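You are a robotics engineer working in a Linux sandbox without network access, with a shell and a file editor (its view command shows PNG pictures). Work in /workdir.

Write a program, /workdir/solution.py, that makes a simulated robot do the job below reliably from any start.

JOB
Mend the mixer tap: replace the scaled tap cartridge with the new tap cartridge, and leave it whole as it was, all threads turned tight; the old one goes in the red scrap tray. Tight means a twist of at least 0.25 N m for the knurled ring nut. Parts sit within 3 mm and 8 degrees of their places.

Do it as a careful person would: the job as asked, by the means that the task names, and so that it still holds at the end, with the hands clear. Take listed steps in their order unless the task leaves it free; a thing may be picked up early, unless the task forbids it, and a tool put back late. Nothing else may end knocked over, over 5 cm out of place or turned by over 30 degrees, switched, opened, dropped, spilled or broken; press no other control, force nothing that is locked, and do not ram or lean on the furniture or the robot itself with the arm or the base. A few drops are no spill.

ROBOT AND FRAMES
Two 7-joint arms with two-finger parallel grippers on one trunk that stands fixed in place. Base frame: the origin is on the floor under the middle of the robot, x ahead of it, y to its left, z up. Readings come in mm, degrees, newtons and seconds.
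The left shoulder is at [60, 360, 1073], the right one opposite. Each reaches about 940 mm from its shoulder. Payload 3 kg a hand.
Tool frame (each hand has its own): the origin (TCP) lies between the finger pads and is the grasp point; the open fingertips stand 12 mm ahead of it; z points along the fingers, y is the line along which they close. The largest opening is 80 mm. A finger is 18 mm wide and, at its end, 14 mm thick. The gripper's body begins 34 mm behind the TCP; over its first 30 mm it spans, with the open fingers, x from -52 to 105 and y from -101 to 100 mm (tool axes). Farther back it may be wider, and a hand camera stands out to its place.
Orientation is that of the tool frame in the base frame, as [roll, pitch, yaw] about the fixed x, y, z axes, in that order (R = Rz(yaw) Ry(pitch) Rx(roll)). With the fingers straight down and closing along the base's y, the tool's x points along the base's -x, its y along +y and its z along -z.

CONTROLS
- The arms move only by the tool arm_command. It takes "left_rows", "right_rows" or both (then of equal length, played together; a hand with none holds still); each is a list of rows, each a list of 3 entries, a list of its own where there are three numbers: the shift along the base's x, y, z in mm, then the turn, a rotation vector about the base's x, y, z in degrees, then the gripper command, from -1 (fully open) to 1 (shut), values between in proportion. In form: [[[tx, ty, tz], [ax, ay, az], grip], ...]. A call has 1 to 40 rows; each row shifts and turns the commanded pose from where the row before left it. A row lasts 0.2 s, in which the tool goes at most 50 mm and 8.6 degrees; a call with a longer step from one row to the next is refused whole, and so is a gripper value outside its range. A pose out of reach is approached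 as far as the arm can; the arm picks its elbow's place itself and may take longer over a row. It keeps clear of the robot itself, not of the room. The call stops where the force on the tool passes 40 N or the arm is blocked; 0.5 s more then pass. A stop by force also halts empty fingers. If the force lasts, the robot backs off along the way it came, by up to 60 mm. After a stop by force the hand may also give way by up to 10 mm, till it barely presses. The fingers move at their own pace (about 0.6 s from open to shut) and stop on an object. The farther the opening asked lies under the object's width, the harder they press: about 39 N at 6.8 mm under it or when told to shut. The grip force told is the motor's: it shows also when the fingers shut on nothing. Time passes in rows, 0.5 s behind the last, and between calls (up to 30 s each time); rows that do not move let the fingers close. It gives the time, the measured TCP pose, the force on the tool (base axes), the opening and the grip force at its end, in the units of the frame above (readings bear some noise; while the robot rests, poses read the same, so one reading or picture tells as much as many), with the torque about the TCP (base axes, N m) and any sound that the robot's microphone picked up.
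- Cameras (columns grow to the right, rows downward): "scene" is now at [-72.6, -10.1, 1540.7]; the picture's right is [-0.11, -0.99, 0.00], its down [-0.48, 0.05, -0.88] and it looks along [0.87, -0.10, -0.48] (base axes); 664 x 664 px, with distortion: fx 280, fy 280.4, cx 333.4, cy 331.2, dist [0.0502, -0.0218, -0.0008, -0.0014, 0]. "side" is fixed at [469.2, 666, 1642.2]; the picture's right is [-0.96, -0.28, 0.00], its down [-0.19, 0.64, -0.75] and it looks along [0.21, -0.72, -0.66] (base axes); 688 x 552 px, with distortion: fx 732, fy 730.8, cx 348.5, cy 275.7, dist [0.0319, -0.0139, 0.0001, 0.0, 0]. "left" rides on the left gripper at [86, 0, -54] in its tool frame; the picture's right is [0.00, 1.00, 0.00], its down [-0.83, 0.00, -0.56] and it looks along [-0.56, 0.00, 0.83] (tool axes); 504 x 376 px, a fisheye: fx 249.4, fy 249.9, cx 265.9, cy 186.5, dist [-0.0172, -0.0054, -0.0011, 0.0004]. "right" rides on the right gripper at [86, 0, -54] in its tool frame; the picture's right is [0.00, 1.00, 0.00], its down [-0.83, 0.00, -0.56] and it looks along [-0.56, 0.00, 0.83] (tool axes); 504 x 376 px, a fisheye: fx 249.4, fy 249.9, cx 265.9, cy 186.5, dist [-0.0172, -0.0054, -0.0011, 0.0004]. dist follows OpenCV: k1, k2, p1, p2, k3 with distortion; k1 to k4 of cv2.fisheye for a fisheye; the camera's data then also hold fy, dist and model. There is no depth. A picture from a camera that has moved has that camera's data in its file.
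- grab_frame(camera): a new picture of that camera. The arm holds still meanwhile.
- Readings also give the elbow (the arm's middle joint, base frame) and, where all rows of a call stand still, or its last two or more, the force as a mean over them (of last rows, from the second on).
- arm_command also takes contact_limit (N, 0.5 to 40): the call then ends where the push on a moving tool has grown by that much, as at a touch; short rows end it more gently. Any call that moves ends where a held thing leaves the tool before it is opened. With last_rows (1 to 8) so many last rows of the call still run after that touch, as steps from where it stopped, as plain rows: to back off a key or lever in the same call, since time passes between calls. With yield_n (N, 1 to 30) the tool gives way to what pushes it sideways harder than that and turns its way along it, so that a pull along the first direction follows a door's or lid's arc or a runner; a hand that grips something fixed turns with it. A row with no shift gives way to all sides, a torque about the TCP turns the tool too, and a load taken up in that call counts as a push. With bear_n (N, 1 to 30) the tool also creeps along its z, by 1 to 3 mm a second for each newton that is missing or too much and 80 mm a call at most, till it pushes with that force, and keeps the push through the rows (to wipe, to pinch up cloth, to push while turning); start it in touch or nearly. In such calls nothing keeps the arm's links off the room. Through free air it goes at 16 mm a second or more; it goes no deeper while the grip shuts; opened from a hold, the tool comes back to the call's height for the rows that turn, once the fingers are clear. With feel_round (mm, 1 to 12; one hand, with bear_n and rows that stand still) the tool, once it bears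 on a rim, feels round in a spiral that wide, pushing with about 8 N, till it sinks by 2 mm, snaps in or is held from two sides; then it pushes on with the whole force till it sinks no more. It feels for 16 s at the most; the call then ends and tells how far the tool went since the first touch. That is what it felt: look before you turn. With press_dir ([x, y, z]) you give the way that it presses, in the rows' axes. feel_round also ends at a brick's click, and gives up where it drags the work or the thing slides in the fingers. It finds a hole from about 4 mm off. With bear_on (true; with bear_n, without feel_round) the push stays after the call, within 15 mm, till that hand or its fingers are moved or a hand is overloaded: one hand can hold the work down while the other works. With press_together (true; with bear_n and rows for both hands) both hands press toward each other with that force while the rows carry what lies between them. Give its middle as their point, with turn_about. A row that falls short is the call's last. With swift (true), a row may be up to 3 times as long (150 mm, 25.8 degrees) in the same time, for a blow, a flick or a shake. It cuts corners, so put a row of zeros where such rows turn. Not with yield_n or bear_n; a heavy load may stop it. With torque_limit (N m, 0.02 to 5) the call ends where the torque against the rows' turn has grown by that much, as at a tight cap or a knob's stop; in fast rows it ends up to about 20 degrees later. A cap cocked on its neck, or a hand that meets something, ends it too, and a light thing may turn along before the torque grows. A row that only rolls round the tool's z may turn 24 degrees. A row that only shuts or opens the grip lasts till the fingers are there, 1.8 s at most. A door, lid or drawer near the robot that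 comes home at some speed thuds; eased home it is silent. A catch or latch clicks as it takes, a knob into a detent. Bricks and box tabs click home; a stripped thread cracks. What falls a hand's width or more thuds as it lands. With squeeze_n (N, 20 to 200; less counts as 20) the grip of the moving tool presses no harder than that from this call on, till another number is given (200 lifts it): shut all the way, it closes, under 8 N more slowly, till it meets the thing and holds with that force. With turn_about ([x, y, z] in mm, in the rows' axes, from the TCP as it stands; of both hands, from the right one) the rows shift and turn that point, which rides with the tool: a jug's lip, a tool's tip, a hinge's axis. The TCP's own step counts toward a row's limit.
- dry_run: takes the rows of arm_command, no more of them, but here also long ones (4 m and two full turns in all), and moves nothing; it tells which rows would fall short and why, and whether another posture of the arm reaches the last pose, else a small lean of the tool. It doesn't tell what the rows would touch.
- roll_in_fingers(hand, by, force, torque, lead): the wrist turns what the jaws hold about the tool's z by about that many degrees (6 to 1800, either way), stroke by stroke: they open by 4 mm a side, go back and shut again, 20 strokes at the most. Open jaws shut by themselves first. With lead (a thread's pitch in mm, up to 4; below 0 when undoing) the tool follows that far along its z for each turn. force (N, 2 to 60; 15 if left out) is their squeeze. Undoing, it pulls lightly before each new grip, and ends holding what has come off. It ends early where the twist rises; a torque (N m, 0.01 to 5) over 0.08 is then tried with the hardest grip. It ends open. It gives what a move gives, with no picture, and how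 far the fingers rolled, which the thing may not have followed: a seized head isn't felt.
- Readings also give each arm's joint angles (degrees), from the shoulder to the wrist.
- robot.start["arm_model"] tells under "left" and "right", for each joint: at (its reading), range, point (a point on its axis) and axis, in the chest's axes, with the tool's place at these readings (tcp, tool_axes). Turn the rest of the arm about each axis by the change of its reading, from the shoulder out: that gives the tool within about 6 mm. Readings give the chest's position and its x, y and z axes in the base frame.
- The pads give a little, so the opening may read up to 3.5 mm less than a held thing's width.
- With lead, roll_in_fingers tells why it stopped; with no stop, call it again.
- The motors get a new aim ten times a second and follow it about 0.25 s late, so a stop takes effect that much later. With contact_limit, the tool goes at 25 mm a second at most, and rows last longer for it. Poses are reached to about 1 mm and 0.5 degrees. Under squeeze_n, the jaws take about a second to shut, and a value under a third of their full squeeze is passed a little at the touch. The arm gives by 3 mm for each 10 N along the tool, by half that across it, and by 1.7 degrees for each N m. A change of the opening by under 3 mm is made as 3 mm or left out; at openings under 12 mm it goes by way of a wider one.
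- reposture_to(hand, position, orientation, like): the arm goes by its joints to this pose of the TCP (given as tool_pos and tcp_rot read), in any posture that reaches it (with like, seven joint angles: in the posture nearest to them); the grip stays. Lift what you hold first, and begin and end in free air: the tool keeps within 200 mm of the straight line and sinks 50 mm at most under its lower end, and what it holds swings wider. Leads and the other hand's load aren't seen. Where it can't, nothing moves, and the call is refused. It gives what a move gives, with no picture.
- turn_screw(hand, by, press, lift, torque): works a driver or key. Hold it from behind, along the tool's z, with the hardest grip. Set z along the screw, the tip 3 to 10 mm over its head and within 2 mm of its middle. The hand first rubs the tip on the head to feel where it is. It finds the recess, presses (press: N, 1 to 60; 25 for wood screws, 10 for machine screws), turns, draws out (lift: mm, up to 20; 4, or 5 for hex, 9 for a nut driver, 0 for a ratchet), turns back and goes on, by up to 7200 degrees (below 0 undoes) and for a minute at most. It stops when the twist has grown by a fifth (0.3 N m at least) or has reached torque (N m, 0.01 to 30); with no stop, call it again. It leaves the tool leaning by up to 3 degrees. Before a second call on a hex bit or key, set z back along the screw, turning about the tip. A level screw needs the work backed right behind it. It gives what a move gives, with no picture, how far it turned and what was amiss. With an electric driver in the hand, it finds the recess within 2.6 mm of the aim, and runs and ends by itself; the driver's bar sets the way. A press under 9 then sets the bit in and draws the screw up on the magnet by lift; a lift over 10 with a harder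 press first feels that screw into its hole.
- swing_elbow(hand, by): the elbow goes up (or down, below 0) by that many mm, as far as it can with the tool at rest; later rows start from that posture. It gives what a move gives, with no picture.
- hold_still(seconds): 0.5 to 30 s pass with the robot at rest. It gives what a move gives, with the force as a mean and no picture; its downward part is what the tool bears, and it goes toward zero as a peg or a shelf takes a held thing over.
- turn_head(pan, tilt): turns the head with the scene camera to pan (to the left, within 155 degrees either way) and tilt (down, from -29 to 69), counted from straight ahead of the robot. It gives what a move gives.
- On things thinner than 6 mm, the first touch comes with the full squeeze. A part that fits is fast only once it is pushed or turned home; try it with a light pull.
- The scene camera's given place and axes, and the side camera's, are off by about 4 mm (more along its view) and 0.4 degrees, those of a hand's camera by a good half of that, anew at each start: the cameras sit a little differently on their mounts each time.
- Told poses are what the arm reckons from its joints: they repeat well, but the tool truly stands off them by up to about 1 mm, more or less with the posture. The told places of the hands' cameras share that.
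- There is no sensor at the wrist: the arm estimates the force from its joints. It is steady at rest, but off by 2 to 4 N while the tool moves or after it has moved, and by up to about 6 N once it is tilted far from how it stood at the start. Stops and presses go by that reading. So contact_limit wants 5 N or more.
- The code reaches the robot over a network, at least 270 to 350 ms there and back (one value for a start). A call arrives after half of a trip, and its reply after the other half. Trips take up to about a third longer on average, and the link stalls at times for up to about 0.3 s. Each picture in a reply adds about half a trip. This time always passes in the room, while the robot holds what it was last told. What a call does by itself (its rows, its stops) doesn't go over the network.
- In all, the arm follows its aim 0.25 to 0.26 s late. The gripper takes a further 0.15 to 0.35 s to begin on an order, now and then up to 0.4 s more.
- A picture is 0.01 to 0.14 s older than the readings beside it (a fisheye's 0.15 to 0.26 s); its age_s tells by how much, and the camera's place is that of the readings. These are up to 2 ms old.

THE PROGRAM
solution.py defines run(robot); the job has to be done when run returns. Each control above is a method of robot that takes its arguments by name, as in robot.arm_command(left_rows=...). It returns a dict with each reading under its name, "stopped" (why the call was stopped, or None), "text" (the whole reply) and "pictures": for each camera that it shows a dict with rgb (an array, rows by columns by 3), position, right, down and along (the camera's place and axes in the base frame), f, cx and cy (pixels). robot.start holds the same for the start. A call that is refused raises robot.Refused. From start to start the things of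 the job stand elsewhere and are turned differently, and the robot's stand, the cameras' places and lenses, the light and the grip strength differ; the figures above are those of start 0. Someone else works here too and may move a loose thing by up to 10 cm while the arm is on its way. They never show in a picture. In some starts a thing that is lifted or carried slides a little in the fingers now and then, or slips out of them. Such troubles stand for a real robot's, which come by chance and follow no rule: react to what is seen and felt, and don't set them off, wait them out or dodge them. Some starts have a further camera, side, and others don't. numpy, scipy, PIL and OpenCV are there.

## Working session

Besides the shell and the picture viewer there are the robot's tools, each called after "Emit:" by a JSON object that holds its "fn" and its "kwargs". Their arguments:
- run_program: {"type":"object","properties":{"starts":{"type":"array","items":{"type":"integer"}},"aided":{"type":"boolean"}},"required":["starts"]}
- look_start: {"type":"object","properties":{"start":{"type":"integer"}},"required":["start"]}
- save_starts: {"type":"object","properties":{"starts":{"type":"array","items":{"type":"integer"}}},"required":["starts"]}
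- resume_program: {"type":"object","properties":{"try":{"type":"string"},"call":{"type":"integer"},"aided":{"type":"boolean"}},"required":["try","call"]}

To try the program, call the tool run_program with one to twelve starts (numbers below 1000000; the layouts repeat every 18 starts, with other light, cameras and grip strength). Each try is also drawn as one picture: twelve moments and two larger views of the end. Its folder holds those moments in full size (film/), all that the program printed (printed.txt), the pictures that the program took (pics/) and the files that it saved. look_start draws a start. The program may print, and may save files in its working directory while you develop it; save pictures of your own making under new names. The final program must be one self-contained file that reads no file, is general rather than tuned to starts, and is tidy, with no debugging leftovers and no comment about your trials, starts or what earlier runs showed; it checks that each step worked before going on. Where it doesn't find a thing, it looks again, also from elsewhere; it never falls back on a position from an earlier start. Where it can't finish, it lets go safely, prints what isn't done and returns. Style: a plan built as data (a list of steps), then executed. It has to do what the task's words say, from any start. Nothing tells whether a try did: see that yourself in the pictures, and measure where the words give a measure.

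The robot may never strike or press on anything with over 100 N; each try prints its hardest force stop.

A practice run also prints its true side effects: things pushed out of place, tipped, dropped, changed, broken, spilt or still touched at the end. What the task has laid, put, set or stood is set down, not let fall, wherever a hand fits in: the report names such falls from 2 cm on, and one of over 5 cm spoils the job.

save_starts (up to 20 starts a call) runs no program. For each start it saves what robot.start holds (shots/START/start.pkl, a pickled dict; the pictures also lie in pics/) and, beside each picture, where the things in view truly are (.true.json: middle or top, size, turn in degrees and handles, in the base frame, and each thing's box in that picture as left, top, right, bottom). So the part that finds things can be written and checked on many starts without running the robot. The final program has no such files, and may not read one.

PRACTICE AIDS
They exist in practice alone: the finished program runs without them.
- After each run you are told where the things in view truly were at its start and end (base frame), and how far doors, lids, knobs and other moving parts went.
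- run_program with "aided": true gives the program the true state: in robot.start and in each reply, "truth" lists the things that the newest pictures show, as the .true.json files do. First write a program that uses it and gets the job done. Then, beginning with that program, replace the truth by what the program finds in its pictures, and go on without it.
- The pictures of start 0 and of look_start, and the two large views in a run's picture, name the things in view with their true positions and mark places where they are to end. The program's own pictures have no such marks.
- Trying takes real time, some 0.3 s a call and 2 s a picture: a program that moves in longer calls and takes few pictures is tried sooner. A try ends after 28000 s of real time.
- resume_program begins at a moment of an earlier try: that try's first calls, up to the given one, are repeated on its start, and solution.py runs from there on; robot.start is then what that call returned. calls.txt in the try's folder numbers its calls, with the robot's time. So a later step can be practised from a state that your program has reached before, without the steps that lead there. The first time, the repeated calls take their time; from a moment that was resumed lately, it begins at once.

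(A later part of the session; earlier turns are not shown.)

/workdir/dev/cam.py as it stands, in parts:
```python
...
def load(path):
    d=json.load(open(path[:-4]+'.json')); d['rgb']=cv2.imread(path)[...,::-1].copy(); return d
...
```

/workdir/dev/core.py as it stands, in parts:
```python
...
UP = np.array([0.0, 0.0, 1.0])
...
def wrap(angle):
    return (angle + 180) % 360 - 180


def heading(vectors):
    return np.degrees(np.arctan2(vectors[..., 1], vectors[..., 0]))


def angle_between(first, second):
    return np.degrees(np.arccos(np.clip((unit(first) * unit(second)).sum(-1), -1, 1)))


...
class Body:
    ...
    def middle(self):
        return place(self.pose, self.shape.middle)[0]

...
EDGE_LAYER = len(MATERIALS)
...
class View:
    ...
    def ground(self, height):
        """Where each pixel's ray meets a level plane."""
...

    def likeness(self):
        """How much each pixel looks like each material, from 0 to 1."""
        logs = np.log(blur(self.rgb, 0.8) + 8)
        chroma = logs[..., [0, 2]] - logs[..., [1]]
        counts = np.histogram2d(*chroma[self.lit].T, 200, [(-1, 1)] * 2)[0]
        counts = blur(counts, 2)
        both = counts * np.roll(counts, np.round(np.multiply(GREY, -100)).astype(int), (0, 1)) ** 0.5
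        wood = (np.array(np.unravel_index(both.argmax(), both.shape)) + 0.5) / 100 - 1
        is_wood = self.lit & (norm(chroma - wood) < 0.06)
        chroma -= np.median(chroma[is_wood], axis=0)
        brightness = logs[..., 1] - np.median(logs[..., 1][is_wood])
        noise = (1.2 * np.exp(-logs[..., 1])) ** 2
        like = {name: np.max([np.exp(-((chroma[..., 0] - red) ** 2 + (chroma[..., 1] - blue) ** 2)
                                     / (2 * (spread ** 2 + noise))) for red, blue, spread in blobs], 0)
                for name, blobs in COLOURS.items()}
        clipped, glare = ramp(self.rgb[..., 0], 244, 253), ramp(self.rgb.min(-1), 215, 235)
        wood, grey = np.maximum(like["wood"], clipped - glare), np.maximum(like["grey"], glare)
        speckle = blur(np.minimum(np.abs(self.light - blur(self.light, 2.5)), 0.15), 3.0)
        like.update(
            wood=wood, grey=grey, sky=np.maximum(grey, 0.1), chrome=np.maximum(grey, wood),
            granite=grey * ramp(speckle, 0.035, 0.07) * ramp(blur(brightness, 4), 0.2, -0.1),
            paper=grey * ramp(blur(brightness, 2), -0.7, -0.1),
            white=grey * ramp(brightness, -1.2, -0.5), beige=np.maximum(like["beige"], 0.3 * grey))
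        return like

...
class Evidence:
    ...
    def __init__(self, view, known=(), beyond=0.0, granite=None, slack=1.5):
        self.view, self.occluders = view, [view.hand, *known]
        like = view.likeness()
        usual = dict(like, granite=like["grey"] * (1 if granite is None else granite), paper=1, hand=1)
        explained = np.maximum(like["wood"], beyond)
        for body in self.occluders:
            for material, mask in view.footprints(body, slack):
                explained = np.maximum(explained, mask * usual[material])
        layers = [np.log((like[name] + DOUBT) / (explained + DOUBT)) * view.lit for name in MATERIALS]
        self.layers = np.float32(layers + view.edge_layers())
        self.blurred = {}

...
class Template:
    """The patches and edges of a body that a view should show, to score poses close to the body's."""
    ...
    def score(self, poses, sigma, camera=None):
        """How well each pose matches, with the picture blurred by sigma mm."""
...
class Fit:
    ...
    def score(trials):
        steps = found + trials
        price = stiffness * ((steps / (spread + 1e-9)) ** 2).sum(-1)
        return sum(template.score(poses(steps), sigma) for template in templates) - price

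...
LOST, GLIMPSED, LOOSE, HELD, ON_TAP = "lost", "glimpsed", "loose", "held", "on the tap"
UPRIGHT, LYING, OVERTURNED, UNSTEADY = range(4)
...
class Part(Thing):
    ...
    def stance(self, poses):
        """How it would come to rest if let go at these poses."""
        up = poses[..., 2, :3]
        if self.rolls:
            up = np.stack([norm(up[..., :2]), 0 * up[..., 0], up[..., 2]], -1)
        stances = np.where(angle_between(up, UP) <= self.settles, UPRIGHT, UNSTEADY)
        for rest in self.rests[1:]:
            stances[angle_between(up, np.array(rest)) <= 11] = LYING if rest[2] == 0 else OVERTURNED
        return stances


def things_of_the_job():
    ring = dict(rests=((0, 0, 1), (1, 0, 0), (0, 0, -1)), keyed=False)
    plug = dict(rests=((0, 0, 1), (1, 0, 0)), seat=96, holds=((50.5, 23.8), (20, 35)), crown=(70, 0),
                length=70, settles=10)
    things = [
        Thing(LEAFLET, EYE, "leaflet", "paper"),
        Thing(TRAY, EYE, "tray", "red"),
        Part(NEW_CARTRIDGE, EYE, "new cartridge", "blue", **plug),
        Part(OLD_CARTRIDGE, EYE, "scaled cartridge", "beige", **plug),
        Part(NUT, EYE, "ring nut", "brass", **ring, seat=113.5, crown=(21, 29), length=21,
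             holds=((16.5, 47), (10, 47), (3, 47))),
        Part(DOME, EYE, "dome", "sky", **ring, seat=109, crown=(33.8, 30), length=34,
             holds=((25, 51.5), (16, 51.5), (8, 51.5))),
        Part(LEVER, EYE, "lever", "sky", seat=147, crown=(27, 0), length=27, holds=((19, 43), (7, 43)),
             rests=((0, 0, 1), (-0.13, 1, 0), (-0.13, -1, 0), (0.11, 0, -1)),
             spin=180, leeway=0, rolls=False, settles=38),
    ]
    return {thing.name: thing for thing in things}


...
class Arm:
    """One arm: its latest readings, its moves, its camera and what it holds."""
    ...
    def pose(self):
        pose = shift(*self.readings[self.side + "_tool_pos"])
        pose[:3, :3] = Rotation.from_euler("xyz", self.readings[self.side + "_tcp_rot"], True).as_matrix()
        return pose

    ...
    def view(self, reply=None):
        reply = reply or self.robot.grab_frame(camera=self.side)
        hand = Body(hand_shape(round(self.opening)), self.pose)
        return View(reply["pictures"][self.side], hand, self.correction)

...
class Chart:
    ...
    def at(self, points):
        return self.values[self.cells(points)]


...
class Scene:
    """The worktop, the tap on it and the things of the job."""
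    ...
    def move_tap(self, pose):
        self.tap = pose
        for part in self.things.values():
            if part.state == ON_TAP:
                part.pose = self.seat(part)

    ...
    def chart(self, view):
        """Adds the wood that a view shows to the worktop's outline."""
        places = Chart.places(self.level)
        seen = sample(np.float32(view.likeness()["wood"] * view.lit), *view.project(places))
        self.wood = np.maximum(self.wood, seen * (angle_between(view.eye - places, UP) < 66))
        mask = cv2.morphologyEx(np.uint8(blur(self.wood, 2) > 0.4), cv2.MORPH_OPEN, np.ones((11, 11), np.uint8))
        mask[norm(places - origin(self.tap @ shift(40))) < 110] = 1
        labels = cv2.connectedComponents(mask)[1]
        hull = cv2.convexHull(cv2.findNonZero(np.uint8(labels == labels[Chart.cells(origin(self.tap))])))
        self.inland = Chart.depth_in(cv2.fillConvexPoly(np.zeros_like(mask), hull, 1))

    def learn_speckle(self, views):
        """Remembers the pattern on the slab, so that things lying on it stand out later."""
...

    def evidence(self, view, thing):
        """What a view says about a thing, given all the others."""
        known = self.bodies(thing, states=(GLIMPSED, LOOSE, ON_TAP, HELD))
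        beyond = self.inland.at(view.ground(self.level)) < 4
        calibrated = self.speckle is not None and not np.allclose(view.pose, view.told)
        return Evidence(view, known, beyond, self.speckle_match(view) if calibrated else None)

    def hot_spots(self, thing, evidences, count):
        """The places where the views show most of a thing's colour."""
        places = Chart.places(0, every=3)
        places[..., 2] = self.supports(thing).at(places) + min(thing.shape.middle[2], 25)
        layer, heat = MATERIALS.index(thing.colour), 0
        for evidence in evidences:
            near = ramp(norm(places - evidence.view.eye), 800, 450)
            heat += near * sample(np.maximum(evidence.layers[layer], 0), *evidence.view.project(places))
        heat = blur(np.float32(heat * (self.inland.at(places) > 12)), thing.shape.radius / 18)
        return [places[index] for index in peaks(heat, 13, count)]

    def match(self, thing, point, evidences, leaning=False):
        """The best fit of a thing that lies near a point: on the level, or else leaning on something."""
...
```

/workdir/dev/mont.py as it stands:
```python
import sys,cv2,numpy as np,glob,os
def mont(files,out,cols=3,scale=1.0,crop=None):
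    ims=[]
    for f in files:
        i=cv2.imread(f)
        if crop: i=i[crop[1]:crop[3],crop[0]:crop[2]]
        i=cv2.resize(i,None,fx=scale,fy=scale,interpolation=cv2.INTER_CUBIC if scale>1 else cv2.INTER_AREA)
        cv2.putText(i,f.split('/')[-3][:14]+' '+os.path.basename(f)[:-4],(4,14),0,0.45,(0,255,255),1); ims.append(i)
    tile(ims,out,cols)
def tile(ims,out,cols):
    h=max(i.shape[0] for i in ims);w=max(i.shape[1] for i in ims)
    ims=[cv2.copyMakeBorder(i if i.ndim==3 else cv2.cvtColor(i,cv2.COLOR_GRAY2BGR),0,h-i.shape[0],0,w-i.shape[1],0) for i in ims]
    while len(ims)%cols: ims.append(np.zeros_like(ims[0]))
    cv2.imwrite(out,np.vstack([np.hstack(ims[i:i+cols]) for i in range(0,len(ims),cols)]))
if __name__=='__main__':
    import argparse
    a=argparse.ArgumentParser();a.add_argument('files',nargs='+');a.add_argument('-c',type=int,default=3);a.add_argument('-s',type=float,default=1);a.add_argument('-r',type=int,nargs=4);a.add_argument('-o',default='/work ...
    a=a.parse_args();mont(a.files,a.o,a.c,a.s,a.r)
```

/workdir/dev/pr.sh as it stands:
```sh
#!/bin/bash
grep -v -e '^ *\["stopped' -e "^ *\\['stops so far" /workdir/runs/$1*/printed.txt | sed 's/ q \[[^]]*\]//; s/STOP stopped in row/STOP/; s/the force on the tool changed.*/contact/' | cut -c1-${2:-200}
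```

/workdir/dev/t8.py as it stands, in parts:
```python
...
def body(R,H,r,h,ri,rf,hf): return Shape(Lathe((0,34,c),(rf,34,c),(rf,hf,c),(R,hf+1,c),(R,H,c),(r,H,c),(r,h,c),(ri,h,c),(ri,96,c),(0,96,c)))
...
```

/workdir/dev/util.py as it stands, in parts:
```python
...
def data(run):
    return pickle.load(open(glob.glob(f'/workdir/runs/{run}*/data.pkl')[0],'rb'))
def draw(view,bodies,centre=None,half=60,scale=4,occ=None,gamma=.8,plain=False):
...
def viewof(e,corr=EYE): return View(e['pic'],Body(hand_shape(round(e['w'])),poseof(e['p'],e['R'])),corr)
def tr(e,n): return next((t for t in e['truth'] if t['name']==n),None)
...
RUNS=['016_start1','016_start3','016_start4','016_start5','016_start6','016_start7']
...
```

```bash
cd /workdir/dev; for r in 010 011; do echo "#### $r"; ./pr.sh $r 175 | sed 's/left //' | tail -42; done
```

```text
#### 010
22.4
   TRUE new tap cartridge [648.0, 150.0, 1091.0] -90.0 0 [1055.0, 1126.0]
===== 3 0 0
go t 185.5 [651.9, 149.4, 1092.1] [-180.0, 0.0, 0.0] F [-0.3, -0.2, 0.2] T [-0.11, -0.01, -0.17] open 22.4 38.0  
go t 187.8 [651.5, 150.1, 1085.1] [-180.0, 0.1, 0.0] F [-0.4, -0.4, 1.8] T [-0.16, -0.02, -0.18] open 22.4 37.9 STOP 7 (left hand): contact
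   TRUE new tap cartridge [651.0, 150.0, 1069.0] -90.0 0 [1034.0, 1104.0]
go t 189.7 [651.3, 149.7, 1092.1] [-180.0, 0.1, 0.0] F [-0.7, -0.9, -0.2] T [-0.14, -0.06, -0.22] open 22.4 37.9  
===== 0 2 0
go t 190.7 [648.3, 151.8, 1092.3] [179.9, 0.1, 0.0] F [-0.3, -0.8, 0.8] T [-0.04, -0.06, -0.25] open 22.4 37.8  
go t 194.7 [646.9, 150.2, 1065.0] [179.6, -0.3, -0.2] F [-2.1, -2.2, 6.1] T [-0.27, 0.09, -0.25] open 22.4 37.7  
   TRUE new tap cartridge [647.0, 150.0, 1049.0] -90.0 0 [1014.0, 1084.0]
go t 197.2 [648.1, 152.2, 1088.4] [179.8, -0.2, -0.1] F [0.3, 0.9, -0.3] T [-0.15, 0.14, -0.15] open 22.4 37.9  
===== 1.2 0 0
go t 198.3 [648.7, 149.7, 1092.0] [-179.6, -0.1, 0.0] F [0.6, 0.6, -0.1] T [-0.17, 0.23, -0.13] open 22.4 38.0  
go t 200.7 [648.1, 149.6, 1082.3] [-179.7, 0.0, -0.1] F [-2.0, 0.9, 2.1] T [-0.09, 0.42, -0.08] open 22.4 38.4 STOP 8 (left hand): contact
   TRUE new tap cartridge [648.0, 150.0, 1067.0] -90.0 0 [1031.0, 1102.0]
go t 202.3 [649.2, 149.9, 1091.6] [179.8, 0.0, -0.1] F [0.7, 0.9, -0.4] T [-0.16, 0.11, -0.07] open 22.4 38.2  
===== 0 0 12
go t 203.6 [648.1, 150.0, 1092.5] [-179.8, 0.1, 11.8] F [-0.1, 1.0, 0.1] T [-0.19, 0.01, -0.14] open 22.4 38.3  
go t 206.3 [647.9, 149.3, 1080.4] [-179.8, 0.1, 11.8] F [1.2, -0.7, -1.6] T [-0.13, 0.08, 0.01] open 22.4 38.0 STOP 9 (left hand): contact
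   TRUE new tap cartridge [648.0, 150.0, 1064.0] -78.0 1 [1029.0, 1099.0]
go t 208.3 [648.3, 149.9, 1093.3] [-179.8, 0.1, 11.8] F [0.3, -0.7, -0.4] T [-0.05, 0.0, -0.19] open 22.4 38.5  
===== 0 0 6
go t 209.4 [647.9, 150.0, 1092.3] [179.9, 0.1, 6.4] F [0.6, -0.3, -0.2] T [0.06, 0.03, 0.04] open 22.4 37.9  
go t 213.7 [647.8, 149.5, 1067.1] [179.9, 0.0, 5.9] F [1.1, -0.1, 1.7] T [-0.21, 0.13, -0.2] open 22.4 38.0 STOP 16 (left hand): contact
   TRUE new tap cartridge [648.0, 150.0, 1051.0] -84.0 1 [1016.0, 1086.0]
go t 216.1 [647.7, 149.8, 1091.8] [-180.0, -0.3, 5.9] F [0.0, 0.3, -0.9] T [-0.13, -0.05, -0.27] open 22.4 37.7  
===== 0 0 3
go t 217.2 [647.8, 149.9, 1091.9] [179.9, 0.2, 3.0] F [0.3, -0.5, -0.3] T [-0.02, -0.02, -0.3] open 22.4 37.9  
go t 221.0 [647.5, 149.6, 1064.8] [179.8, 0.0, 3.0] F [-0.1, -1.2, 5.2] T [-0.09, 0.01, -0.27] open 22.4 38.2  
   TRUE new tap cartridge [648.0, 150.0, 1049.0] -87.0 1 [1013.0, 1084.0]
go t 223.5 [647.8, 150.3, 1089.0] [-179.8, 0.0, 3.0] F [0.3, 0.5, -1.9] T [-0.21, 0.16, -0.09] open 22.4 37.9  
===== 0 0 0
go t 224.6 [647.6, 150.3, 1092.2] [-179.8, 0.0, 0.2] F [0.8, 0.2, -2.8] T [-0.21, 0.19, -0.13] open 22.4 38.1  
go t 228.7 [647.8, 149.6, 1066.2] [179.9, -0.1, -0.2] F [0.4, 1.0, -1.7] T [-0.49, -0.03, -0.04] open 22.4 37.5 STOP 16 (left hand): contact
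   TRUE new tap cartridge [648.0, 150.0, 1050.0] -90.0 1 [1015.0, 1085.0]
bear t 232.0 [647.4, 149.0, 1057.1] [179.9, -0.7, -0.2] F [-9.6, 1.9, 25.3] T [-0.18, 0.17, 0.02] open 22.4 37.6  
   TRUE new tap cartridge [647.0, 149.0, 1041.0] -90.0 0 [1006.0, 1076.0]
#### 011
jaws t 234.8 [647.4, 149.1, 1057.2] [179.9, -0.7, -0.2] F [0.3, 0.4, 0.0] T [-0.28, 0.15, 0.01] open 60.5 0.0  
go t 236.0 [648.3, 150.9, 1115.7] [-179.9, 0.6, -0.3] F [0.8, -0.2, -0.6] T [0.06, 0.18, -0.29] open 60.5 0.0  
go t 239.4 [649.0, 149.6, 1129.9] [179.7, 0.2, 90.0] F [0.0, -0.7, -0.4] T [0.03, -0.02, -0.2] open 60.5 0.0  
   TRUE new tap cartridge [647.0, 149.0, 1041.0] -90.0 0 [1006.0, 1076.0]
go t 243.2 [679.4, 481.0, 1129.9] [-179.7, -0.1, -179.7] F [-0.6, 0.3, -0.5] T [-0.22, -0.04, -0.01] open 60.5 0.1  
go t 244.8 [680.8, 480.9, 990.6] [179.6, 0.1, 179.6] F [-0.3, -1.7, 1.1] T [-0.13, 0.11, 0.01] open 60.5 0.2  
go t 247.2 [679.9, 480.7, 925.5] [-179.8, -0.1, -179.7] F [0.4, -0.8, 1.3] T [-0.3, 0.16, 0.0] open 60.5 0.0  
jaws t 249.2 [679.6, 480.6, 925.4] [-179.8, -0.1, -179.7] F [0.3, -0.8, 1.5] T [-0.32, 0.17, -0.02] open 47.3 38.4  
go t 252.1 [679.2, 481.0, 1110.8] [-179.8, 0.0, 179.8] F [-0.9, 0.8, -1.2] T [-0.39, -0.01, -0.13] open 47.3 37.7  
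go t 255.8 [648.5, 150.6, 1108.2] [179.8, -0.1, 180.0] F [-0.6, 1.1, -0.4] T [-0.19, -0.04, 0.01] open 47.3 38.7  
go t 259.1 [648.9, 150.5, 1109.6] [179.9, 0.0, -90.2] F [-0.7, 0.3, -0.8] T [-0.15, -0.11, -0.06] open 47.3 37.9  
   TRUE knurled ring nut [649.0, 151.0, 1105.0] 122.0 0 [1094.0, 1116.0]
```

```bash
cd /workdir/dev; for r in 013; do echo "#### $r"; ./pr.sh $r 165 | sed 's/left //' | tail -62; done; echo; ./pr.sh 014 165 | sed 's/left //' | tail -48
```

```text
#### 013
jaws t 252.3 [680.1, 480.8, 926.2] [180.0, 0.0, -90.2] F [-0.1, 0.6, 1.1] T [-0.16, -0.04, -0.18] open 46.4 38.5  
go t 255.2 [680.0, 481.1, 1115.2] [179.9, 0.0, -89.7] F [-0.4, -0.3, -1.2] T [-0.11, 0.04, -0.13] open 46.4 38.1  
go t 258.9 [647.8, 149.4, 1115.2] [179.9, 0.1, -90.1] F [-0.6, 0.2, -1.3] T [-0.11, -0.08, -0.06] open 46.4 38.3  
   TRUE knurled ring nut [648.0, 150.0, 1110.0] 32.0 0 [1099.0, 1121.0]
===== 3 0
go t 260.6 [650.4, 150.0, 1075.3] [-180.0, 0.0, -90.1] F [0.2, 0.8, -0.4] T [-0.35, 0.07, -0.23] open 46.4 38.1  
go t 263.9 [650.7, 150.0, 1056.2] [179.9, 0.1, -90.1] F [0.1, 0.2, 2.7] T [-0.13, 0.04, -0.13] open 46.4 38.1 STOP 12 (left hand): contact
   TRUE knurled ring nut [650.0, 150.0, 1051.0] 32.0 0 [1040.0, 1062.0]
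go t 266.0 [650.6, 149.8, 1075.0] [-180.0, 0.1, -90.1] F [-0.1, 0.3, -0.7] T [-0.02, 0.09, -0.16] open 46.4 38.4  
===== 0 2
go t 267.0 [648.4, 151.9, 1074.8] [179.9, 0.1, -90.1] F [0.2, -0.3, 0.1] T [0.05, 0.08, -0.3] open 46.4 37.8  
go t 270.9 [648.6, 151.9, 1051.6] [-179.9, -0.4, -89.7] F [0.1, 0.5, 2.0] T [0.07, 0.09, -0.19] open 46.4 38.2 STOP 16 (left hand): contact
   TRUE knurled ring nut [648.0, 152.0, 1046.0] 33.0 1 [1035.0, 1057.0]
go t 273.3 [648.4, 152.0, 1074.6] [-179.9, -0.3, -89.7] F [0.5, -0.1, -1.0] T [0.02, 0.09, -0.09] open 46.4 38.2  
===== -1.5 0
go t 274.4 [646.3, 150.3, 1075.7] [-179.9, -0.3, -89.7] F [0.9, 0.5, -1.1] T [-0.07, 0.1, -0.03] open 46.4 38.2  
go t 278.3 [647.6, 149.5, 1050.0] [-180.0, 0.0, -90.0] F [1.0, -0.9, 1.7] T [-0.04, 0.03, -0.15] open 46.4 38.4 STOP 15 (left hand): contact
   TRUE knurled ring nut [647.0, 150.0, 1044.0] 32.0 0 [1034.0, 1055.0]
go t 280.6 [646.7, 150.1, 1074.9] [-180.0, 0.0, -90.0] F [-0.9, -0.3, -0.1] T [-0.19, 0.0, -0.21] open 46.4 38.1  
===== 0 0
go t 281.7 [647.9, 150.5, 1075.8] [-180.0, 0.0, -90.0] F [-0.9, 0.6, -0.1] T [-0.28, 0.01, -0.24] open 46.4 38.3  
go t 286.3 [648.2, 149.6, 1044.4] [-180.0, 0.0, -90.0] F [1.3, 0.4, 1.3] T [-0.09, 0.2, -0.08] open 46.4 37.5 STOP 18 (left hand): contact
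   TRUE knurled ring nut [648.0, 150.0, 1039.0] 33.0 0 [1028.0, 1049.0]
jaws t 287.8 [648.2, 149.6, 1044.4] [-180.0, 0.0, -90.0] F [1.0, 0.5, 0.9] T [-0.08, 0.22, -0.09] open 46.4 37.9  
screw t 290.4 [648.2, 149.0, 1043.6] [179.8, 0.3, 89.7] F [5.5, -1.9, -1.2] T [-0.17, 0.18, -0.05] open 46.4 38.0  
   TRUE knurled ring nut [648.0, 150.0, 1038.0] -148.0 0 [1027.0, 1049.0]
jaws t 292.8 [648.2, 149.0, 1043.5] [179.9, 0.3, 89.7] F [0.2, 1.0, -0.6] T [-0.21, 0.11, -0.04] open 58.5 0.1  
ret t 295.2 [647.3, 149.9, 1043.6] [-179.9, 0.1, -90.1] F [0.8, 0.2, 0.9] T [-0.25, 0.25, -0.19] open 58.5 0.0  
go t 296.2 [648.6, 150.0, 1044.5] [-179.9, 0.1, -90.1] F [0.4, 0.2, 0.5] T [-0.23, 0.25, -0.11] open 58.5 0.0  
jaws t 298.2 [648.3, 150.0, 1044.4] [-179.9, 0.1, -90.1] F [0.2, -0.1, 0.6] T [-0.2, 0.24, -0.1] open 46.4 38.6  
screw t 300.9 [648.1, 148.9, 1043.6] [179.9, 0.1, 89.5] F [0.4, -2.8, -1.3] T [-0.08, 0.02, 0.08] open 46.4 38.2  
   TRUE knurled ring nut [648.0, 150.0, 1037.0] 32.0 0 [1026.0, 1048.0]
jaws t 302.8 [648.0, 149.7, 1043.9] [179.9, 0.1, 89.9] F [-1.5, -0.3, -1.0] T [-0.12, -0.01, 0.04] open 58.5 0.0  
ret t 305.3 [647.6, 149.7, 1043.8] [179.9, 0.0, -89.8] F [-0.2, 0.2, 0.8] T [-0.04, -0.08, -0.1] open 58.5 0.0  
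go t 306.4 [648.4, 149.7, 1044.7] [-180.0, 0.0, -90.2] F [0.1, -0.3, 0.6] T [0.06, -0.05, -0.13] open 58.5 0.1  
jaws t 308.4 [648.3, 149.8, 1044.6] [-180.0, 0.0, -90.3] F [-2.9, -0.5, 0.7] T [0.05, -0.14, -0.14] open 46.4 38.1  
screw t 311.1 [648.3, 149.0, 1043.8] [179.9, 0.0, 89.3] F [-1.3, -2.1, 0.4] T [-0.08, 0.18, -0.07] open 46.4 37.7  
   TRUE knurled ring nut [648.0, 150.0, 1036.0] -148.0 0 [1026.0, 1047.0]
jaws t 312.8 [649.2, 150.1, 1043.8] [179.9, 0.0, 89.8] F [0.0, 0.5, 0.3] T [-0.22, 0.04, -0.09] open 58.5 0.2  
ret t 315.2 [648.4, 149.6, 1044.4] [-179.8, 0.2, -89.8] F [0.6, -0.6, -0.6] T [-0.21, 0.23, -0.1] open 58.5 0.1  
go t 316.3 [649.0, 150.3, 1045.3] [179.7, 0.1, -90.3] F [0.0, 0.0, -0.4] T [-0.23, 0.06, -0.02] open 58.5 0.1  
jaws t 318.3 [648.5, 150.2, 1045.2] [179.6, 0.1, -90.7] F [0.2, -0.6, -0.8] T [-0.23, 0.08, -0.01] open 46.6 37.9  
screw t 320.9 [648.3, 148.7, 1044.2] [179.6, -0.1, 89.2] F [1.3, -2.9, 1.8] T [-0.31, 0.11, -0.21] open 46.6 37.6  
   TRUE knurled ring nut [648.0, 150.0, 1036.0] 32.0 0 [1025.0, 1046.0]
jaws t 324.3 [648.3, 148.7, 1044.3] [179.7, -0.1, 88.7] F [-0.8, 0.9, 0.9] T [-0.37, 0.01, -0.18] open 57.6 0.0  
ret t 326.7 [648.4, 150.3, 1043.9] [179.8, -0.2, -90.0] F [0.0, 0.5, 0.6] T [-0.28, -0.04, -0.03] open 57.6 0.0  
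go t 327.7 [647.6, 150.1, 1045.1] [179.8, -0.2, -90.5] F [0.2, 0.1, 0.5] T [-0.18, -0.06, -0.14] open 57.6 0.0  
jaws t 329.8 [648.4, 149.9, 1044.9] [179.8, 0.1, -90.5] F [-0.9, -0.6, -0.1] T [-0.15, -0.67, -0.01] open 46.6 38.2  
screw t 332.4 [648.1, 148.8, 1044.4] [179.7, 0.0, 88.9] F [1.8, -4.1, -0.5] T [-0.06, -0.49, -0.2] open 46.6 37.9  
   TRUE knurled ring nut [648.0, 150.0, 1035.0] -149.0 0 [1024.0, 1046.0]
jaws t 335.1 [648.1, 148.8, 1044.4] [179.9, 0.1, 88.5] F [-2.1, 0.7, -0.8] T [-0.13, -0.26, -0.2] open 57.6 0.1  
ret t 337.5 [647.6, 150.0, 1044.0] [-179.9, 0.2, -90.2] F [1.0, -1.0, -0.5] T [-0.03, 0.1, -0.13] open 57.6 0.2  
go t 338.6 [648.6, 150.4, 1045.2] [179.9, 0.1, -90.4] F [0.2, -1.0, 0.0] T [0.01, 0.0, -0.14] open 57.6 0.0  
jaws t 340.5 [648.2, 150.4, 1044.9] [179.8, 0.1, -90.4] F [-2.4, -0.5, 2.3] T [0.05, 0.26, -0.19] open 46.6 37.7  
screw t 343.2 [648.2, 150.0, 1043.9] [179.7, 0.1, 89.9] F [1.4, -0.4, 0.6] T [-0.37, -0.26, 0.09] open 46.6 37.2  
   TRUE knurled ring nut [648.0, 150.0, 1034.0] 35.0 0 [1023.0, 1045.0]
jaws t 345.1 [648.2, 150.1, 1043.8] [179.8, 0.0, 89.7] F [-0.2, 0.7, 0.7] T [-0.32, 0.03, -0.2] open 57.4 0.1  
ret t 347.5 [647.7, 150.9, 1044.0] [-179.9, -0.1, -90.1] F [0.6, 0.7, 0.2] T [-0.38, 0.02, -0.42] open 57.4 0.1  
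go t 348.7 [648.0, 149.7, 1044.8] [179.8, 0.1, -90.2] F [-0.3, 1.2, -0.3] T [-0.37, -0.18, -0.29] open 57.4 0.0  
jaws t 350.6 [648.1, 149.7, 1044.9] [179.6, 0.0, -90.2] F [0.0, 1.0, -0.4] T [-0.4, -0.64, -0.12] open 46.4 37.7  
screw t 351.9 [648.4, 149.1, 1045.1] [179.9, 0.0, -100.7] F [-1.7, 1.6, 1.9] T [-0.24, -0.39, -0.38] open 46.4 37.8 STOP 2 (left hand): the torque grew by the a
   TRUE knurled ring nut [648.0, 150.0, 1034.0] 26.0 0 [1023.0, 1045.0]

jaws t 353.8 [648.2, 149.0, 1045.0] [179.5, -0.2, -100.1] F [-0.8, 0.5, 1.0] T [-0.11, -0.16, -0.05] open 58.3 0.2  
go t 356.7 [648.1, 150.0, 1044.1] [-179.8, 0.1, 180.0] F [0.4, 0.3, 0.3] T [-0.16, 0.04, -0.17] open 58.3 0.1  
jaws t 358.6 [648.5, 149.5, 1044.1] [-179.8, 0.1, 179.9] F [1.2, -2.9, -0.4] T [0.19, 0.03, 0.16] open 46.9 38.2  
undo t 359.7 [648.5, 149.5, 1044.1] [-179.8, 0.1, 180.0] F [1.1, -2.6, -0.5] T [0.03, 0.02, -0.6] open 46.9 38.1  
undo t 360.7 [648.0, 149.6, 1044.1] [-179.8, 0.1, -178.8] F [0.5, -2.3, -0.2] T [-0.25, 0.07, -0.69] open 46.9 37.7  
undo t 361.8 [647.9, 149.5, 1044.1] [-179.8, 0.1, -177.8] F [-1.5, -2.0, 0.0] T [-0.32, 0.1, -0.71] open 46.9 37.9  
undo t 362.8 [647.9, 149.6, 1044.1] [-179.8, 0.1, -176.8] F [1.5, -2.6, -0.4] T [-0.35, 0.11, -0.61] open 46.9 37.9  
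undo t 363.8 [648.0, 149.5, 1044.1] [-179.8, 0.2, -175.8] F [1.1, -2.8, -0.6] T [-0.2, 0.13, -0.58] open 46.9 38.5  
undo t 364.9 [648.1, 149.5, 1044.1] [-179.8, 0.2, -175.0] F [-1.0, -3.1, -0.3] T [-0.28, 0.07, -0.66] open 46.9 38.4  
undo t 368.2 [648.3, 149.7, 1044.3] [-179.8, 0.3, -114.2] F [3.5, -4.1, 0.3] T [-0.02, 0.7, -0.03] open 46.2 36.0  
   TRUE knurled ring nut [648.0, 150.0, 1034.0] 77.0 0 [1024.0, 1045.0]
tight t 370.3 [648.3, 149.7, 1044.2] [-179.8, 0.2, -133.9] F [-1.3, -2.7, 0.7] T [-0.55, -0.42, -0.25] open 46.2 35.3  
tight t 371.6 [648.3, 149.7, 1044.2] [-179.8, 0.2, -138.7] F [3.2, -4.5, 0.6] T [-0.29, -0.1, -0.31] open 46.2 35.8  
tight t 372.9 [648.4, 149.6, 1044.2] [-179.8, 0.2, -143.9] F [2.6, -5.2, -0.1] T [-0.21, -0.17, -0.24] open 46.2 35.6  
tight t 374.1 [648.4, 149.6, 1044.1] [-179.8, 0.2, -148.9] F [3.4, -5.6, -0.4] T [-0.2, 0.24, -0.18] open 46.2 35.8  
tight t 375.5 [648.4, 149.6, 1044.1] [-179.7, 0.2, -153.5] F [-0.2, -3.7, 0.0] T [-0.43, -0.21, 0.1] open 46.2 36.0  
tight t 376.7 [648.5, 149.7, 1044.1] [-179.7, 0.1, -157.8] F [1.8, -3.8, -1.0] T [-0.4, 0.03, 0.31] open 46.2 35.7  
tight t 378.0 [649.1, 149.9, 1044.1] [-179.7, 0.1, -162.5] F [3.3, -4.2, 0.1] T [-0.17, 0.14, 0.73] open 46.2 35.9  
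tight t 379.2 [649.2, 149.8, 1044.1] [-179.6, 0.2, -167.4] F [4.0, -4.2, 0.9] T [-0.5, 0.11, 0.6] open 46.4 36.8  
tight t 380.5 [648.9, 149.7, 1044.1] [-179.7, 0.3, -172.7] F [1.8, -4.9, -0.2] T [0.0, 0.1, 0.38] open 46.9 37.8  
tight t 381.9 [648.5, 149.6, 1044.2] [-179.8, 0.2, -178.0] F [2.0, -3.5, 0.0] T [-0.35, 0.15, 0.36] open 46.9 37.7  
tight t 383.2 [648.6, 149.5, 1044.2] [-179.8, 0.2, 177.1] F [0.9, -5.1, -0.9] T [-0.15, 0.25, 0.17] open 46.6 38.0  
tight t 384.5 [648.8, 149.5, 1044.2] [-179.8, 0.2, 172.1] F [1.0, -4.5, 0.5] T [-0.28, 0.24, 0.16] open 46.4 36.3  
tight t 385.7 [648.9, 149.4, 1044.2] [-179.7, 0.2, 167.4] F [0.3, -3.7, 0.7] T [-0.21, 0.16, 0.42] open 46.6 36.8  
tight t 386.9 [648.4, 149.5, 1044.2] [-179.6, 0.2, 162.2] F [0.2, -2.8, 0.1] T [-0.21, 0.11, 0.45] open 46.9 38.4  
tight t 388.2 [648.1, 149.6, 1044.2] [-179.7, 0.0, 156.7] F [-1.8, -4.0, 0.2] T [-0.16, 0.18, 0.3] open 46.6 37.5  
   TRUE knurled ring nut [648.0, 150.0, 1034.0] 27.0 0 [1023.0, 1045.0]
undo t 392.8 [648.6, 150.0, 1044.3] [-179.9, 0.1, -123.9] F [-2.7, -1.2, 0.5] T [-0.53, -0.63, -0.13] open 46.2 35.9  
   TRUE knurled ring nut [648.0, 150.0, 1034.0] 67.0 0 [1024.0, 1045.0]
jaws t 394.7 [648.6, 150.1, 1044.2] [-179.9, 0.1, -123.9] F [-0.3, 0.2, 0.4] T [-0.3, -0.09, -0.08] open 58.3 0.0  
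go t 397.2 [647.3, 150.4, 1044.2] [-180.0, 0.1, 179.9] F [-0.3, 0.3, 0.2] T [-0.16, 0.1, -0.1] open 58.3 0.2  
roll t 414.9 [648.2, 149.4, 1044.1] [180.0, 0.0, 175.5] F [-0.3, -0.1, -0.3] T [-0.09, -0.02, -0.1] open 70.6 0.1 STOP the twist at the wrist rose to the torque
      ['fingers rolled: 49.0', 'strokes: 2', 'stopped: the twist at the wrist rose to the torque asked for']
   TRUE knurled ring nut [648.0, 150.0, 1034.0] 33.0 0 [1023.0, 1045.0]
roll t 433.6 [648.3, 150.6, 1044.2] [179.9, 0.0, 86.1] F [-0.4, -0.1, -0.5] T [-0.29, -0.17, 0.05] open 70.6 0.1  
      ['fingers rolled: 90.0', 'strokes: 3']
   TRUE knurled ring nut [648.0, 150.0, 1034.0] 32.0 0 [1023.0, 1045.0]
roll t 443.9 [646.9, 148.6, 1044.0] [-180.0, -0.3, -3.8] F [-0.7, 0.2, 0.0] T [-0.25, 0.25, -0.05] open 70.6 0.1  
      ['fingers rolled: 90.0', 'strokes: 2']
   TRUE knurled ring nut [648.0, 150.0, 1034.0] 31.0 0 [1023.0, 1045.0]
```

```bash
cd /workdir/dev; cat > t12.py <<'E'
from util import *
C=pickle.load(open('calib.pkl','rb')); ims=[]
NM={'tap lever':'lever','tap dome':'dome','knurled ring nut':'ring nut','scaled tap cartridge':'scaled cartridge','new tap cartridge':'new cartridge'}
class R0:
    def __init__(s,st): s.start=st
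for run in RUNS:
    d=data(run); c,T=C[run]; s=Scene()
    for k in('lever','dome','ring nut','scaled cartridge'): s.things[k].state=ON_TAP
    s.move_tap(T)
    A=[Arm(R0(d['start']),h,dict(d['start'])) for h in('left','right')]; V=[a.first_view for a in A]
    for v in V: s.chart(v)
    for name in('leaflet','tray','new cartridge'):
        th=s.things[name]; ev=[s.evidence(v,th) for v in V]
        b=max([s.match(th,p,ev) for p in s.hot_spots(th,ev,2)],key=lambda f:f.score); th.pose=b.body.pose; th.state=GLIMPSED
    s.learn_speckle([viewof(e,c) for e in d['log'] if e['tag']=='tap'])
    L=d['log']; cur=None
    for i,e in enumerate(L):
        k,_,n=e['tag'].partition(' ')
        if k=='held': cur=n
        if k=='held' and n in('tap lever','tap dome'): s.things[NM[n]].state=LOST
        if k=='search' and cur in('tap lever','tap dome','new tap cartridge'):
            th=s.things[NM[cur]]; th.state=LOST; ev=[s.evidence(viewof(e,c),th)]; t=time.time(); tt=tr(e,cur)
            fits=[s.match(th,p,ev) for p in s.hot_spots(th,ev,3)]
            print(run,'search',cur,tt and tt['centre'],[(f.body.middle.round().tolist(),round(f.quality,2),round(f.score)) for f in fits],'%.1fs'%(time.time()-t)); cur=None
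        if k=='part' and L[i-1]['tag']==e['tag'] and n in('tap lever','tap dome','new tap cartridge'):
            th=s.things[NM[n]]; tt=tr(e,n) or tr(L[i-1],n); vs=[viewof(x,c) for x in L[i-1:i+1]]; ev=[s.evidence(v,th) for v in vs]
            if not tt: continue
            P=np.array(tt['centre'])+[8,-6,0]; out=[]
            for lean in(False,True):
                t=time.time(); f=s.match(th,P,ev,lean); out.append(f)
                print('   ',n,'lean' if lean else 'flat','err',(f.body.middle-tt['centre']).round(1),'tilt %.0f/%s yaw %.0f/%s'%(angle_between(f.body.pose[:3,2],UP),tt['tilt'],wrap(heading(f.body.pose[:3,0])-180),tt['yaw']),'q %.2f s %.0f %.1fs'%(f.quality,f.score,time.time()-t))
            f=max(out,key=lambda f:f.score); th.pose=f.body.pose; th.state=LOOSE
            ims.append(draw(vs[0],[f.body],f.body.middle,80,1.9,occ=[f.body,vs[0].hand]))
tile(ims,'../m.png',6)
E
rm -f ../m.png; timeout 570 python t12.py
```

```text
016_start1 search tap lever [763.0, 452.0, 927.0] [([763.0, 451.0, 926.0], np.float64(0.82), 59), ([697.0, -129.0, 926.0], np.float64(0.1), 6)] 2.3s
    tap lever flat err [ 0.8  0.2 -0.5] tilt 90/90 yaw -43/-43.0 q 0.91 s 116 2.4s
    tap lever lean err [-0.9 -1.1 -0.7] tilt 82/90 yaw -44/-43.0 q 0.83 s 106 9.4s
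016_start1 search tap dome [502.0, 845.0, 17.0] [([739.0, 217.0, 968.0], np.float64(0.07), 3), ([721.0, 22.0, 935.0], np.float64(0.15), 8), ([679.0, -88.0, 935.0], np.float64(-0.01), 0)] 1.8s
    new tap cartridge flat err [ 0.6 -0.   0. ] tilt 0/0 yaw 154/156.0 q 1.01 s 152 1.5s
    new tap cartridge lean err [0.4 0.1 1. ] tilt 2/0 yaw 157/156.0 q 1.03 s 153 2.3s
016_start1 search new tap cartridge [809.0, 104.0, 979.0] [] 0.0s
016_start3 search tap lever [672.0, 38.0, 955.0] [([671.0, 42.0, 959.0], np.float64(1.02), 50), ([904.0, -448.0, 926.0], np.float64(1.11), 54), ([904.0, -448.0, 926.0], np.float64(1.11), 54)] 4.3s
    tap lever flat err [ 0.3 -1.4  1.5] tilt 174/24 yaw 12/12.0 q 0.65 s 112 2.9s
    tap lever lean err [-10.2   2.5  15.1] tilt 142/24 yaw 15/12.0 q 0.50 s 80 9.7s
016_start3 search tap dome [711.0, 328.0, 927.0] [([711.0, 328.0, 927.0], np.float64(1.18), 69), ([866.0, -455.0, 935.0], np.float64(0.77), 46), ([927.0, -417.0, 935.0], np.float64(0.8), 54)] 1.8s
    tap dome flat err [0.5 0.5 0.2] tilt 0/0 yaw -180/-96.0 q 1.18 s 140 1.0s
    tap dome lean err [0.3 0.6 0.5] tilt 0/0 yaw 160/-96.0 q 1.18 s 140 2.3s
    new tap cartridge flat err [ 0.7 -0.2  0. ] tilt 0/0 yaw -80/-76.0 q 0.96 s 145 1.4s
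    new tap cartridge lean err [ 0.3 -0.1  1.2] tilt 2/0 yaw -75/-76.0 q 1.00 s 150 2.2s
016_start3 search new tap cartridge [582.0, 313.0, 17.0] [] 0.0s
016_start4 search tap lever [601.0, 253.0, 923.0] [([601.0, 252.0, 924.0], np.float64(1.22), 119), ([470.0, 1.0, 924.0], np.float64(0.77), 67), ([470.0, 332.0, 924.0], np.float64(0.46), 41)] 3.7s
    tap lever flat err [ 0.2 -0.7  0.5] tilt 174/174 yaw 5/5.0 q 1.21 s 229 2.3s
    tap lever lean err [ 0.4 -0.7  0. ] tilt 174/174 yaw 5/5.0 q 1.22 s 230 8.4s
016_start4 search tap dome None [([572.0, 358.0, 927.0], np.float64(1.15), 66), ([467.0, -83.0, 935.0], np.float64(0.78), 40), ([465.0, -13.0, 935.0], np.float64(0.71), 37)] 1.5s
016_start5 search tap lever [787.0, 67.0, 923.0] [([880.0, -488.0, 926.0], np.float64(0.73), 51), ([472.0, 65.0, 926.0], np.float64(0.58), 36), ([472.0, 65.0, 926.0], np.float64(0.58), 36)] 3.6s
016_start5 search tap dome [773.0, 209.0, 927.0] [([774.0, 210.0, 927.0], np.float64(1.41), 71), ([466.0, 54.0, 935.0], np.float64(0.37), 19), ([468.0, -16.0, 935.0], np.float64(0.4), 21)] 1.6s
016_start6 search tap lever [842.0, 439.0, 930.0] [([841.0, 440.0, 930.0], np.float64(0.85), 71), ([784.0, -330.0, 948.0], np.float64(0.85), 46), ([522.0, 65.0, 924.0], np.float64(0.49), 44)] 3.8s
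016_start6 search tap dome [563.0, 503.0, 927.0] [([563.0, 499.0, 927.0], np.float64(1.69), 80), ([802.0, 413.0, 927.0], np.float64(0.64), 28), ([779.0, -299.0, 960.0], np.float64(0.9), 48)] 1.7s
    tap dome flat err [-0.3  0.5  0.2] tilt 0/0 yaw -180/-119.0 q 1.19 s 130 1.0s
    tap dome lean err [-0.1  0.5 -0.6] tilt 1/0 yaw 161/-119.0 q 1.22 s 134 2.2s
    new tap cartridge flat err [-0.6  0.7  0. ] tilt 0/0 yaw -1/-9.0 q 0.92 s 133 1.3s
    new tap cartridge lean err [0.3 1.6 0.7] tilt 2/0 yaw 81/-9.0 q 0.97 s 135 2.0s
016_start6 search new tap cartridge [274.0, 62.0, 35.0] [([838.0, 445.0, 927.0], np.float64(0.36), 27)] 0.8s
016_start7 search tap lever [710.0, 432.0, 930.0] [([709.0, 431.0, 930.0], np.float64(1.04), 90), ([522.0, 13.0, 924.0], np.float64(0.54), 45), ([520.0, 350.0, 926.0], np.float64(0.6), 37)] 3.3s
    tap lever flat err [-0.2  0.4 -0.1] tilt 0/0 yaw -3/-3.0 q 1.05 s 189 2.3s
    tap lever lean err [ 1.5 -0.3  8.5] tilt 152/0 yaw -0/-3.0 q 1.11 s 132 8.4s
016_start7 search tap dome [583.0, 579.0, 927.0] [([517.0, -44.0, 935.0], np.float64(0.51), 26), ([516.0, 33.0, 935.0], np.float64(0.42), 22), ([512.0, 338.0, 935.0], np.float64(0.45), 24)] 1.4s
    tap dome flat err [0.3 0.9 0.2] tilt 180/180 yaw -180/-117.0 q 1.22 s 146 1.0s
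    tap dome lean err [0.3 0.6 0.4] tilt 178/180 yaw 45/-117.0 q 1.24 s 152 2.1s
    new tap cartridge flat err [-0.7  0.3  0. ] tilt 0/0 yaw 80/78.0 q 1.00 s 142 1.3s
    new tap cartridge lean err [-0.9  0.4  1. ] tilt 2/0 yaw 80/78.0 q 1.02 s 143 2.0s
016_start7 search new tap cartridge [183.0, 131.0, 64.0] [] 0.0s
```

View /workdir/m.png

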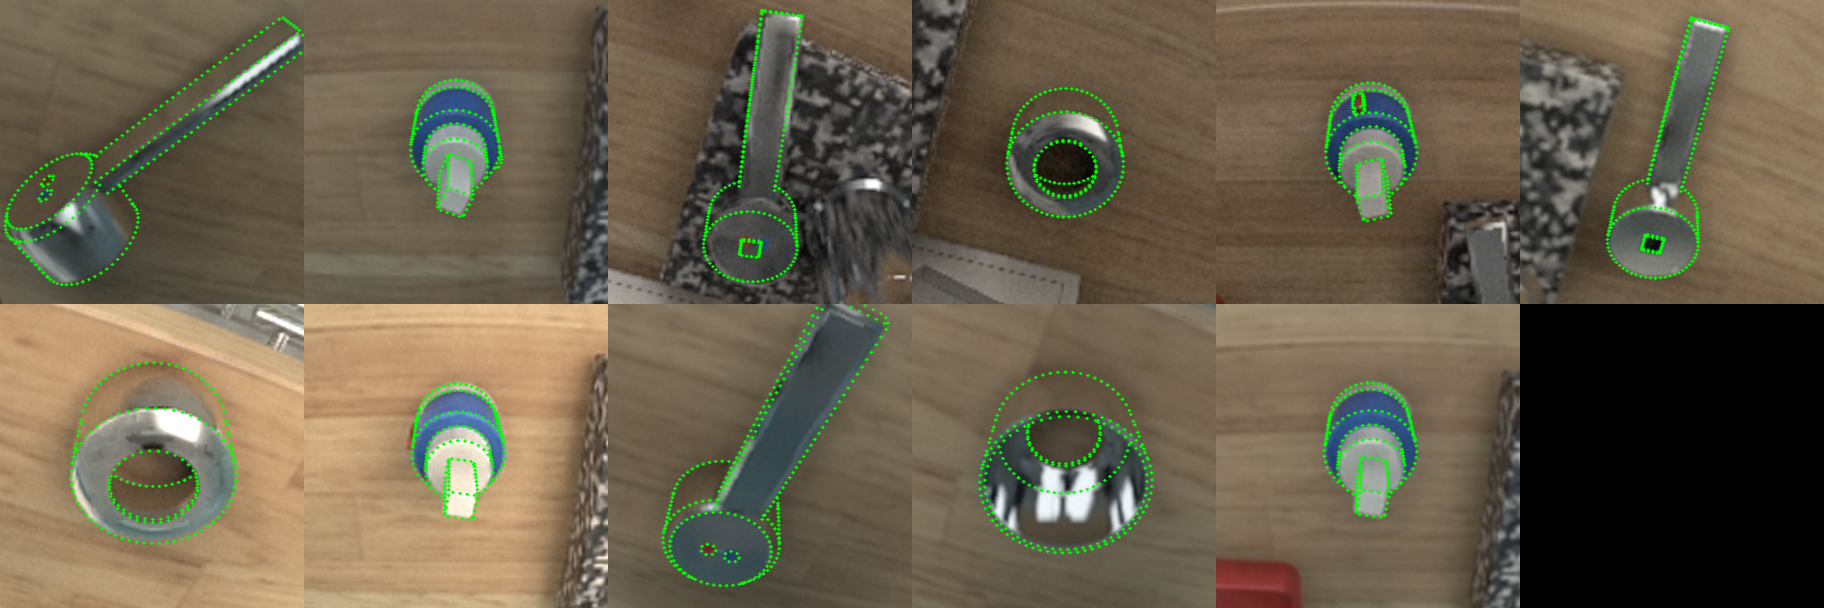

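```bash
cd /workdir/dev; python - <<'E'
import re
p='src/25_things.py'; s=open(p).read()
s=s.replace("""            stances[angle_between(up, np.array(rest)) <= 11] = LYING if rest[2] == 0 else OVERTURNED""","""            stances[angle_between(up, np.array(rest)) <= 11] = (LYING, UPRIGHT, OVERTURNED)[round(rest[2])]""")
s=s.replace("rests=((0, 0, 1), (-0.13, 1, 0), (-0.13, -1, 0), (0.11, 0, -1)),","rests=((0, 0, 1), (-0.41, 0, 0.91), (-0.13, 1, 0), (-0.13, -1, 0), (0.11, 0, -1)),")
open(p,'w').write(s)
p='src/40_scene.py'; s=open(p).read()
s=s.replace("""        beyond = self.inland.at(view.ground(self.level)) < 4
""","""        beyond = self.beyond_edge(view)
""")
s=s.replace('''    def evidence(self, view, thing):''','''    def beyond_edge(self, view):
        """The pixels that look past the worktop."""
        inland = self.inland.at(view.ground(self.level))
        strange = np.uint8((view.like["wood"] < 0.3) & (inland < 60))
        labels = cv2.connectedComponents(strange)[1]
        outside = np.isin(labels, labels[(inland < 4) & (strange > 0)]) | (inland < 4)
        return cv2.dilate(np.uint8(outside), np.ones((5, 5), np.uint8))

    def evidence(self, view, thing):''')
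s=s.replace('view.likeness()["wood"]','view.like["wood"]').replace("800, 450)","650, 400)")
open(p,'w').write(s)
p='src/20_vision.py'; s=open(p).read()
s=s.replace("    def likeness(self):","    @functools.cached_property\n    def like(self):").replace("like = view.likeness()","like = view.like")
open(p,'w').write(s)
s=open('t12.py').read()
s=s.replace("class R0:","""def eq(f,ev):
    out=[]
    for E in ev:
        T=Template(f.body,E); m=T.layer>=EDGE_LAYER; w=T.weights.copy()
        T.weights=w*m; a=T.score(f.body.pose[None],.6)[0]; out.append(round(float((a+T.toll)/(T.toll*5+1e-9)),2))
    return out
class R0:""").replace("round(f.quality,2),round(f.score))","round(float(f.quality),2),eq(f,ev))").replace("time.time()-t))\n            f=max","time.time()-t),eq(f,ev))\n            f=max")
open('t12.py','w').write(s)
E
cat src/*.py > core.py; rm -f ../m.png; timeout 570 python t12.py
```

```text
Traceback (most recent call last):
  File "/workdir/dev/t12.py", line 20, in <module>
    b=max([s.match(th,p,ev) for p in s.hot_spots(th,ev,2)],key=lambda f:f.score); th.pose=b.body.pose; th.state=GLIMPSED
ValueError: max() iterable argument is empty
```

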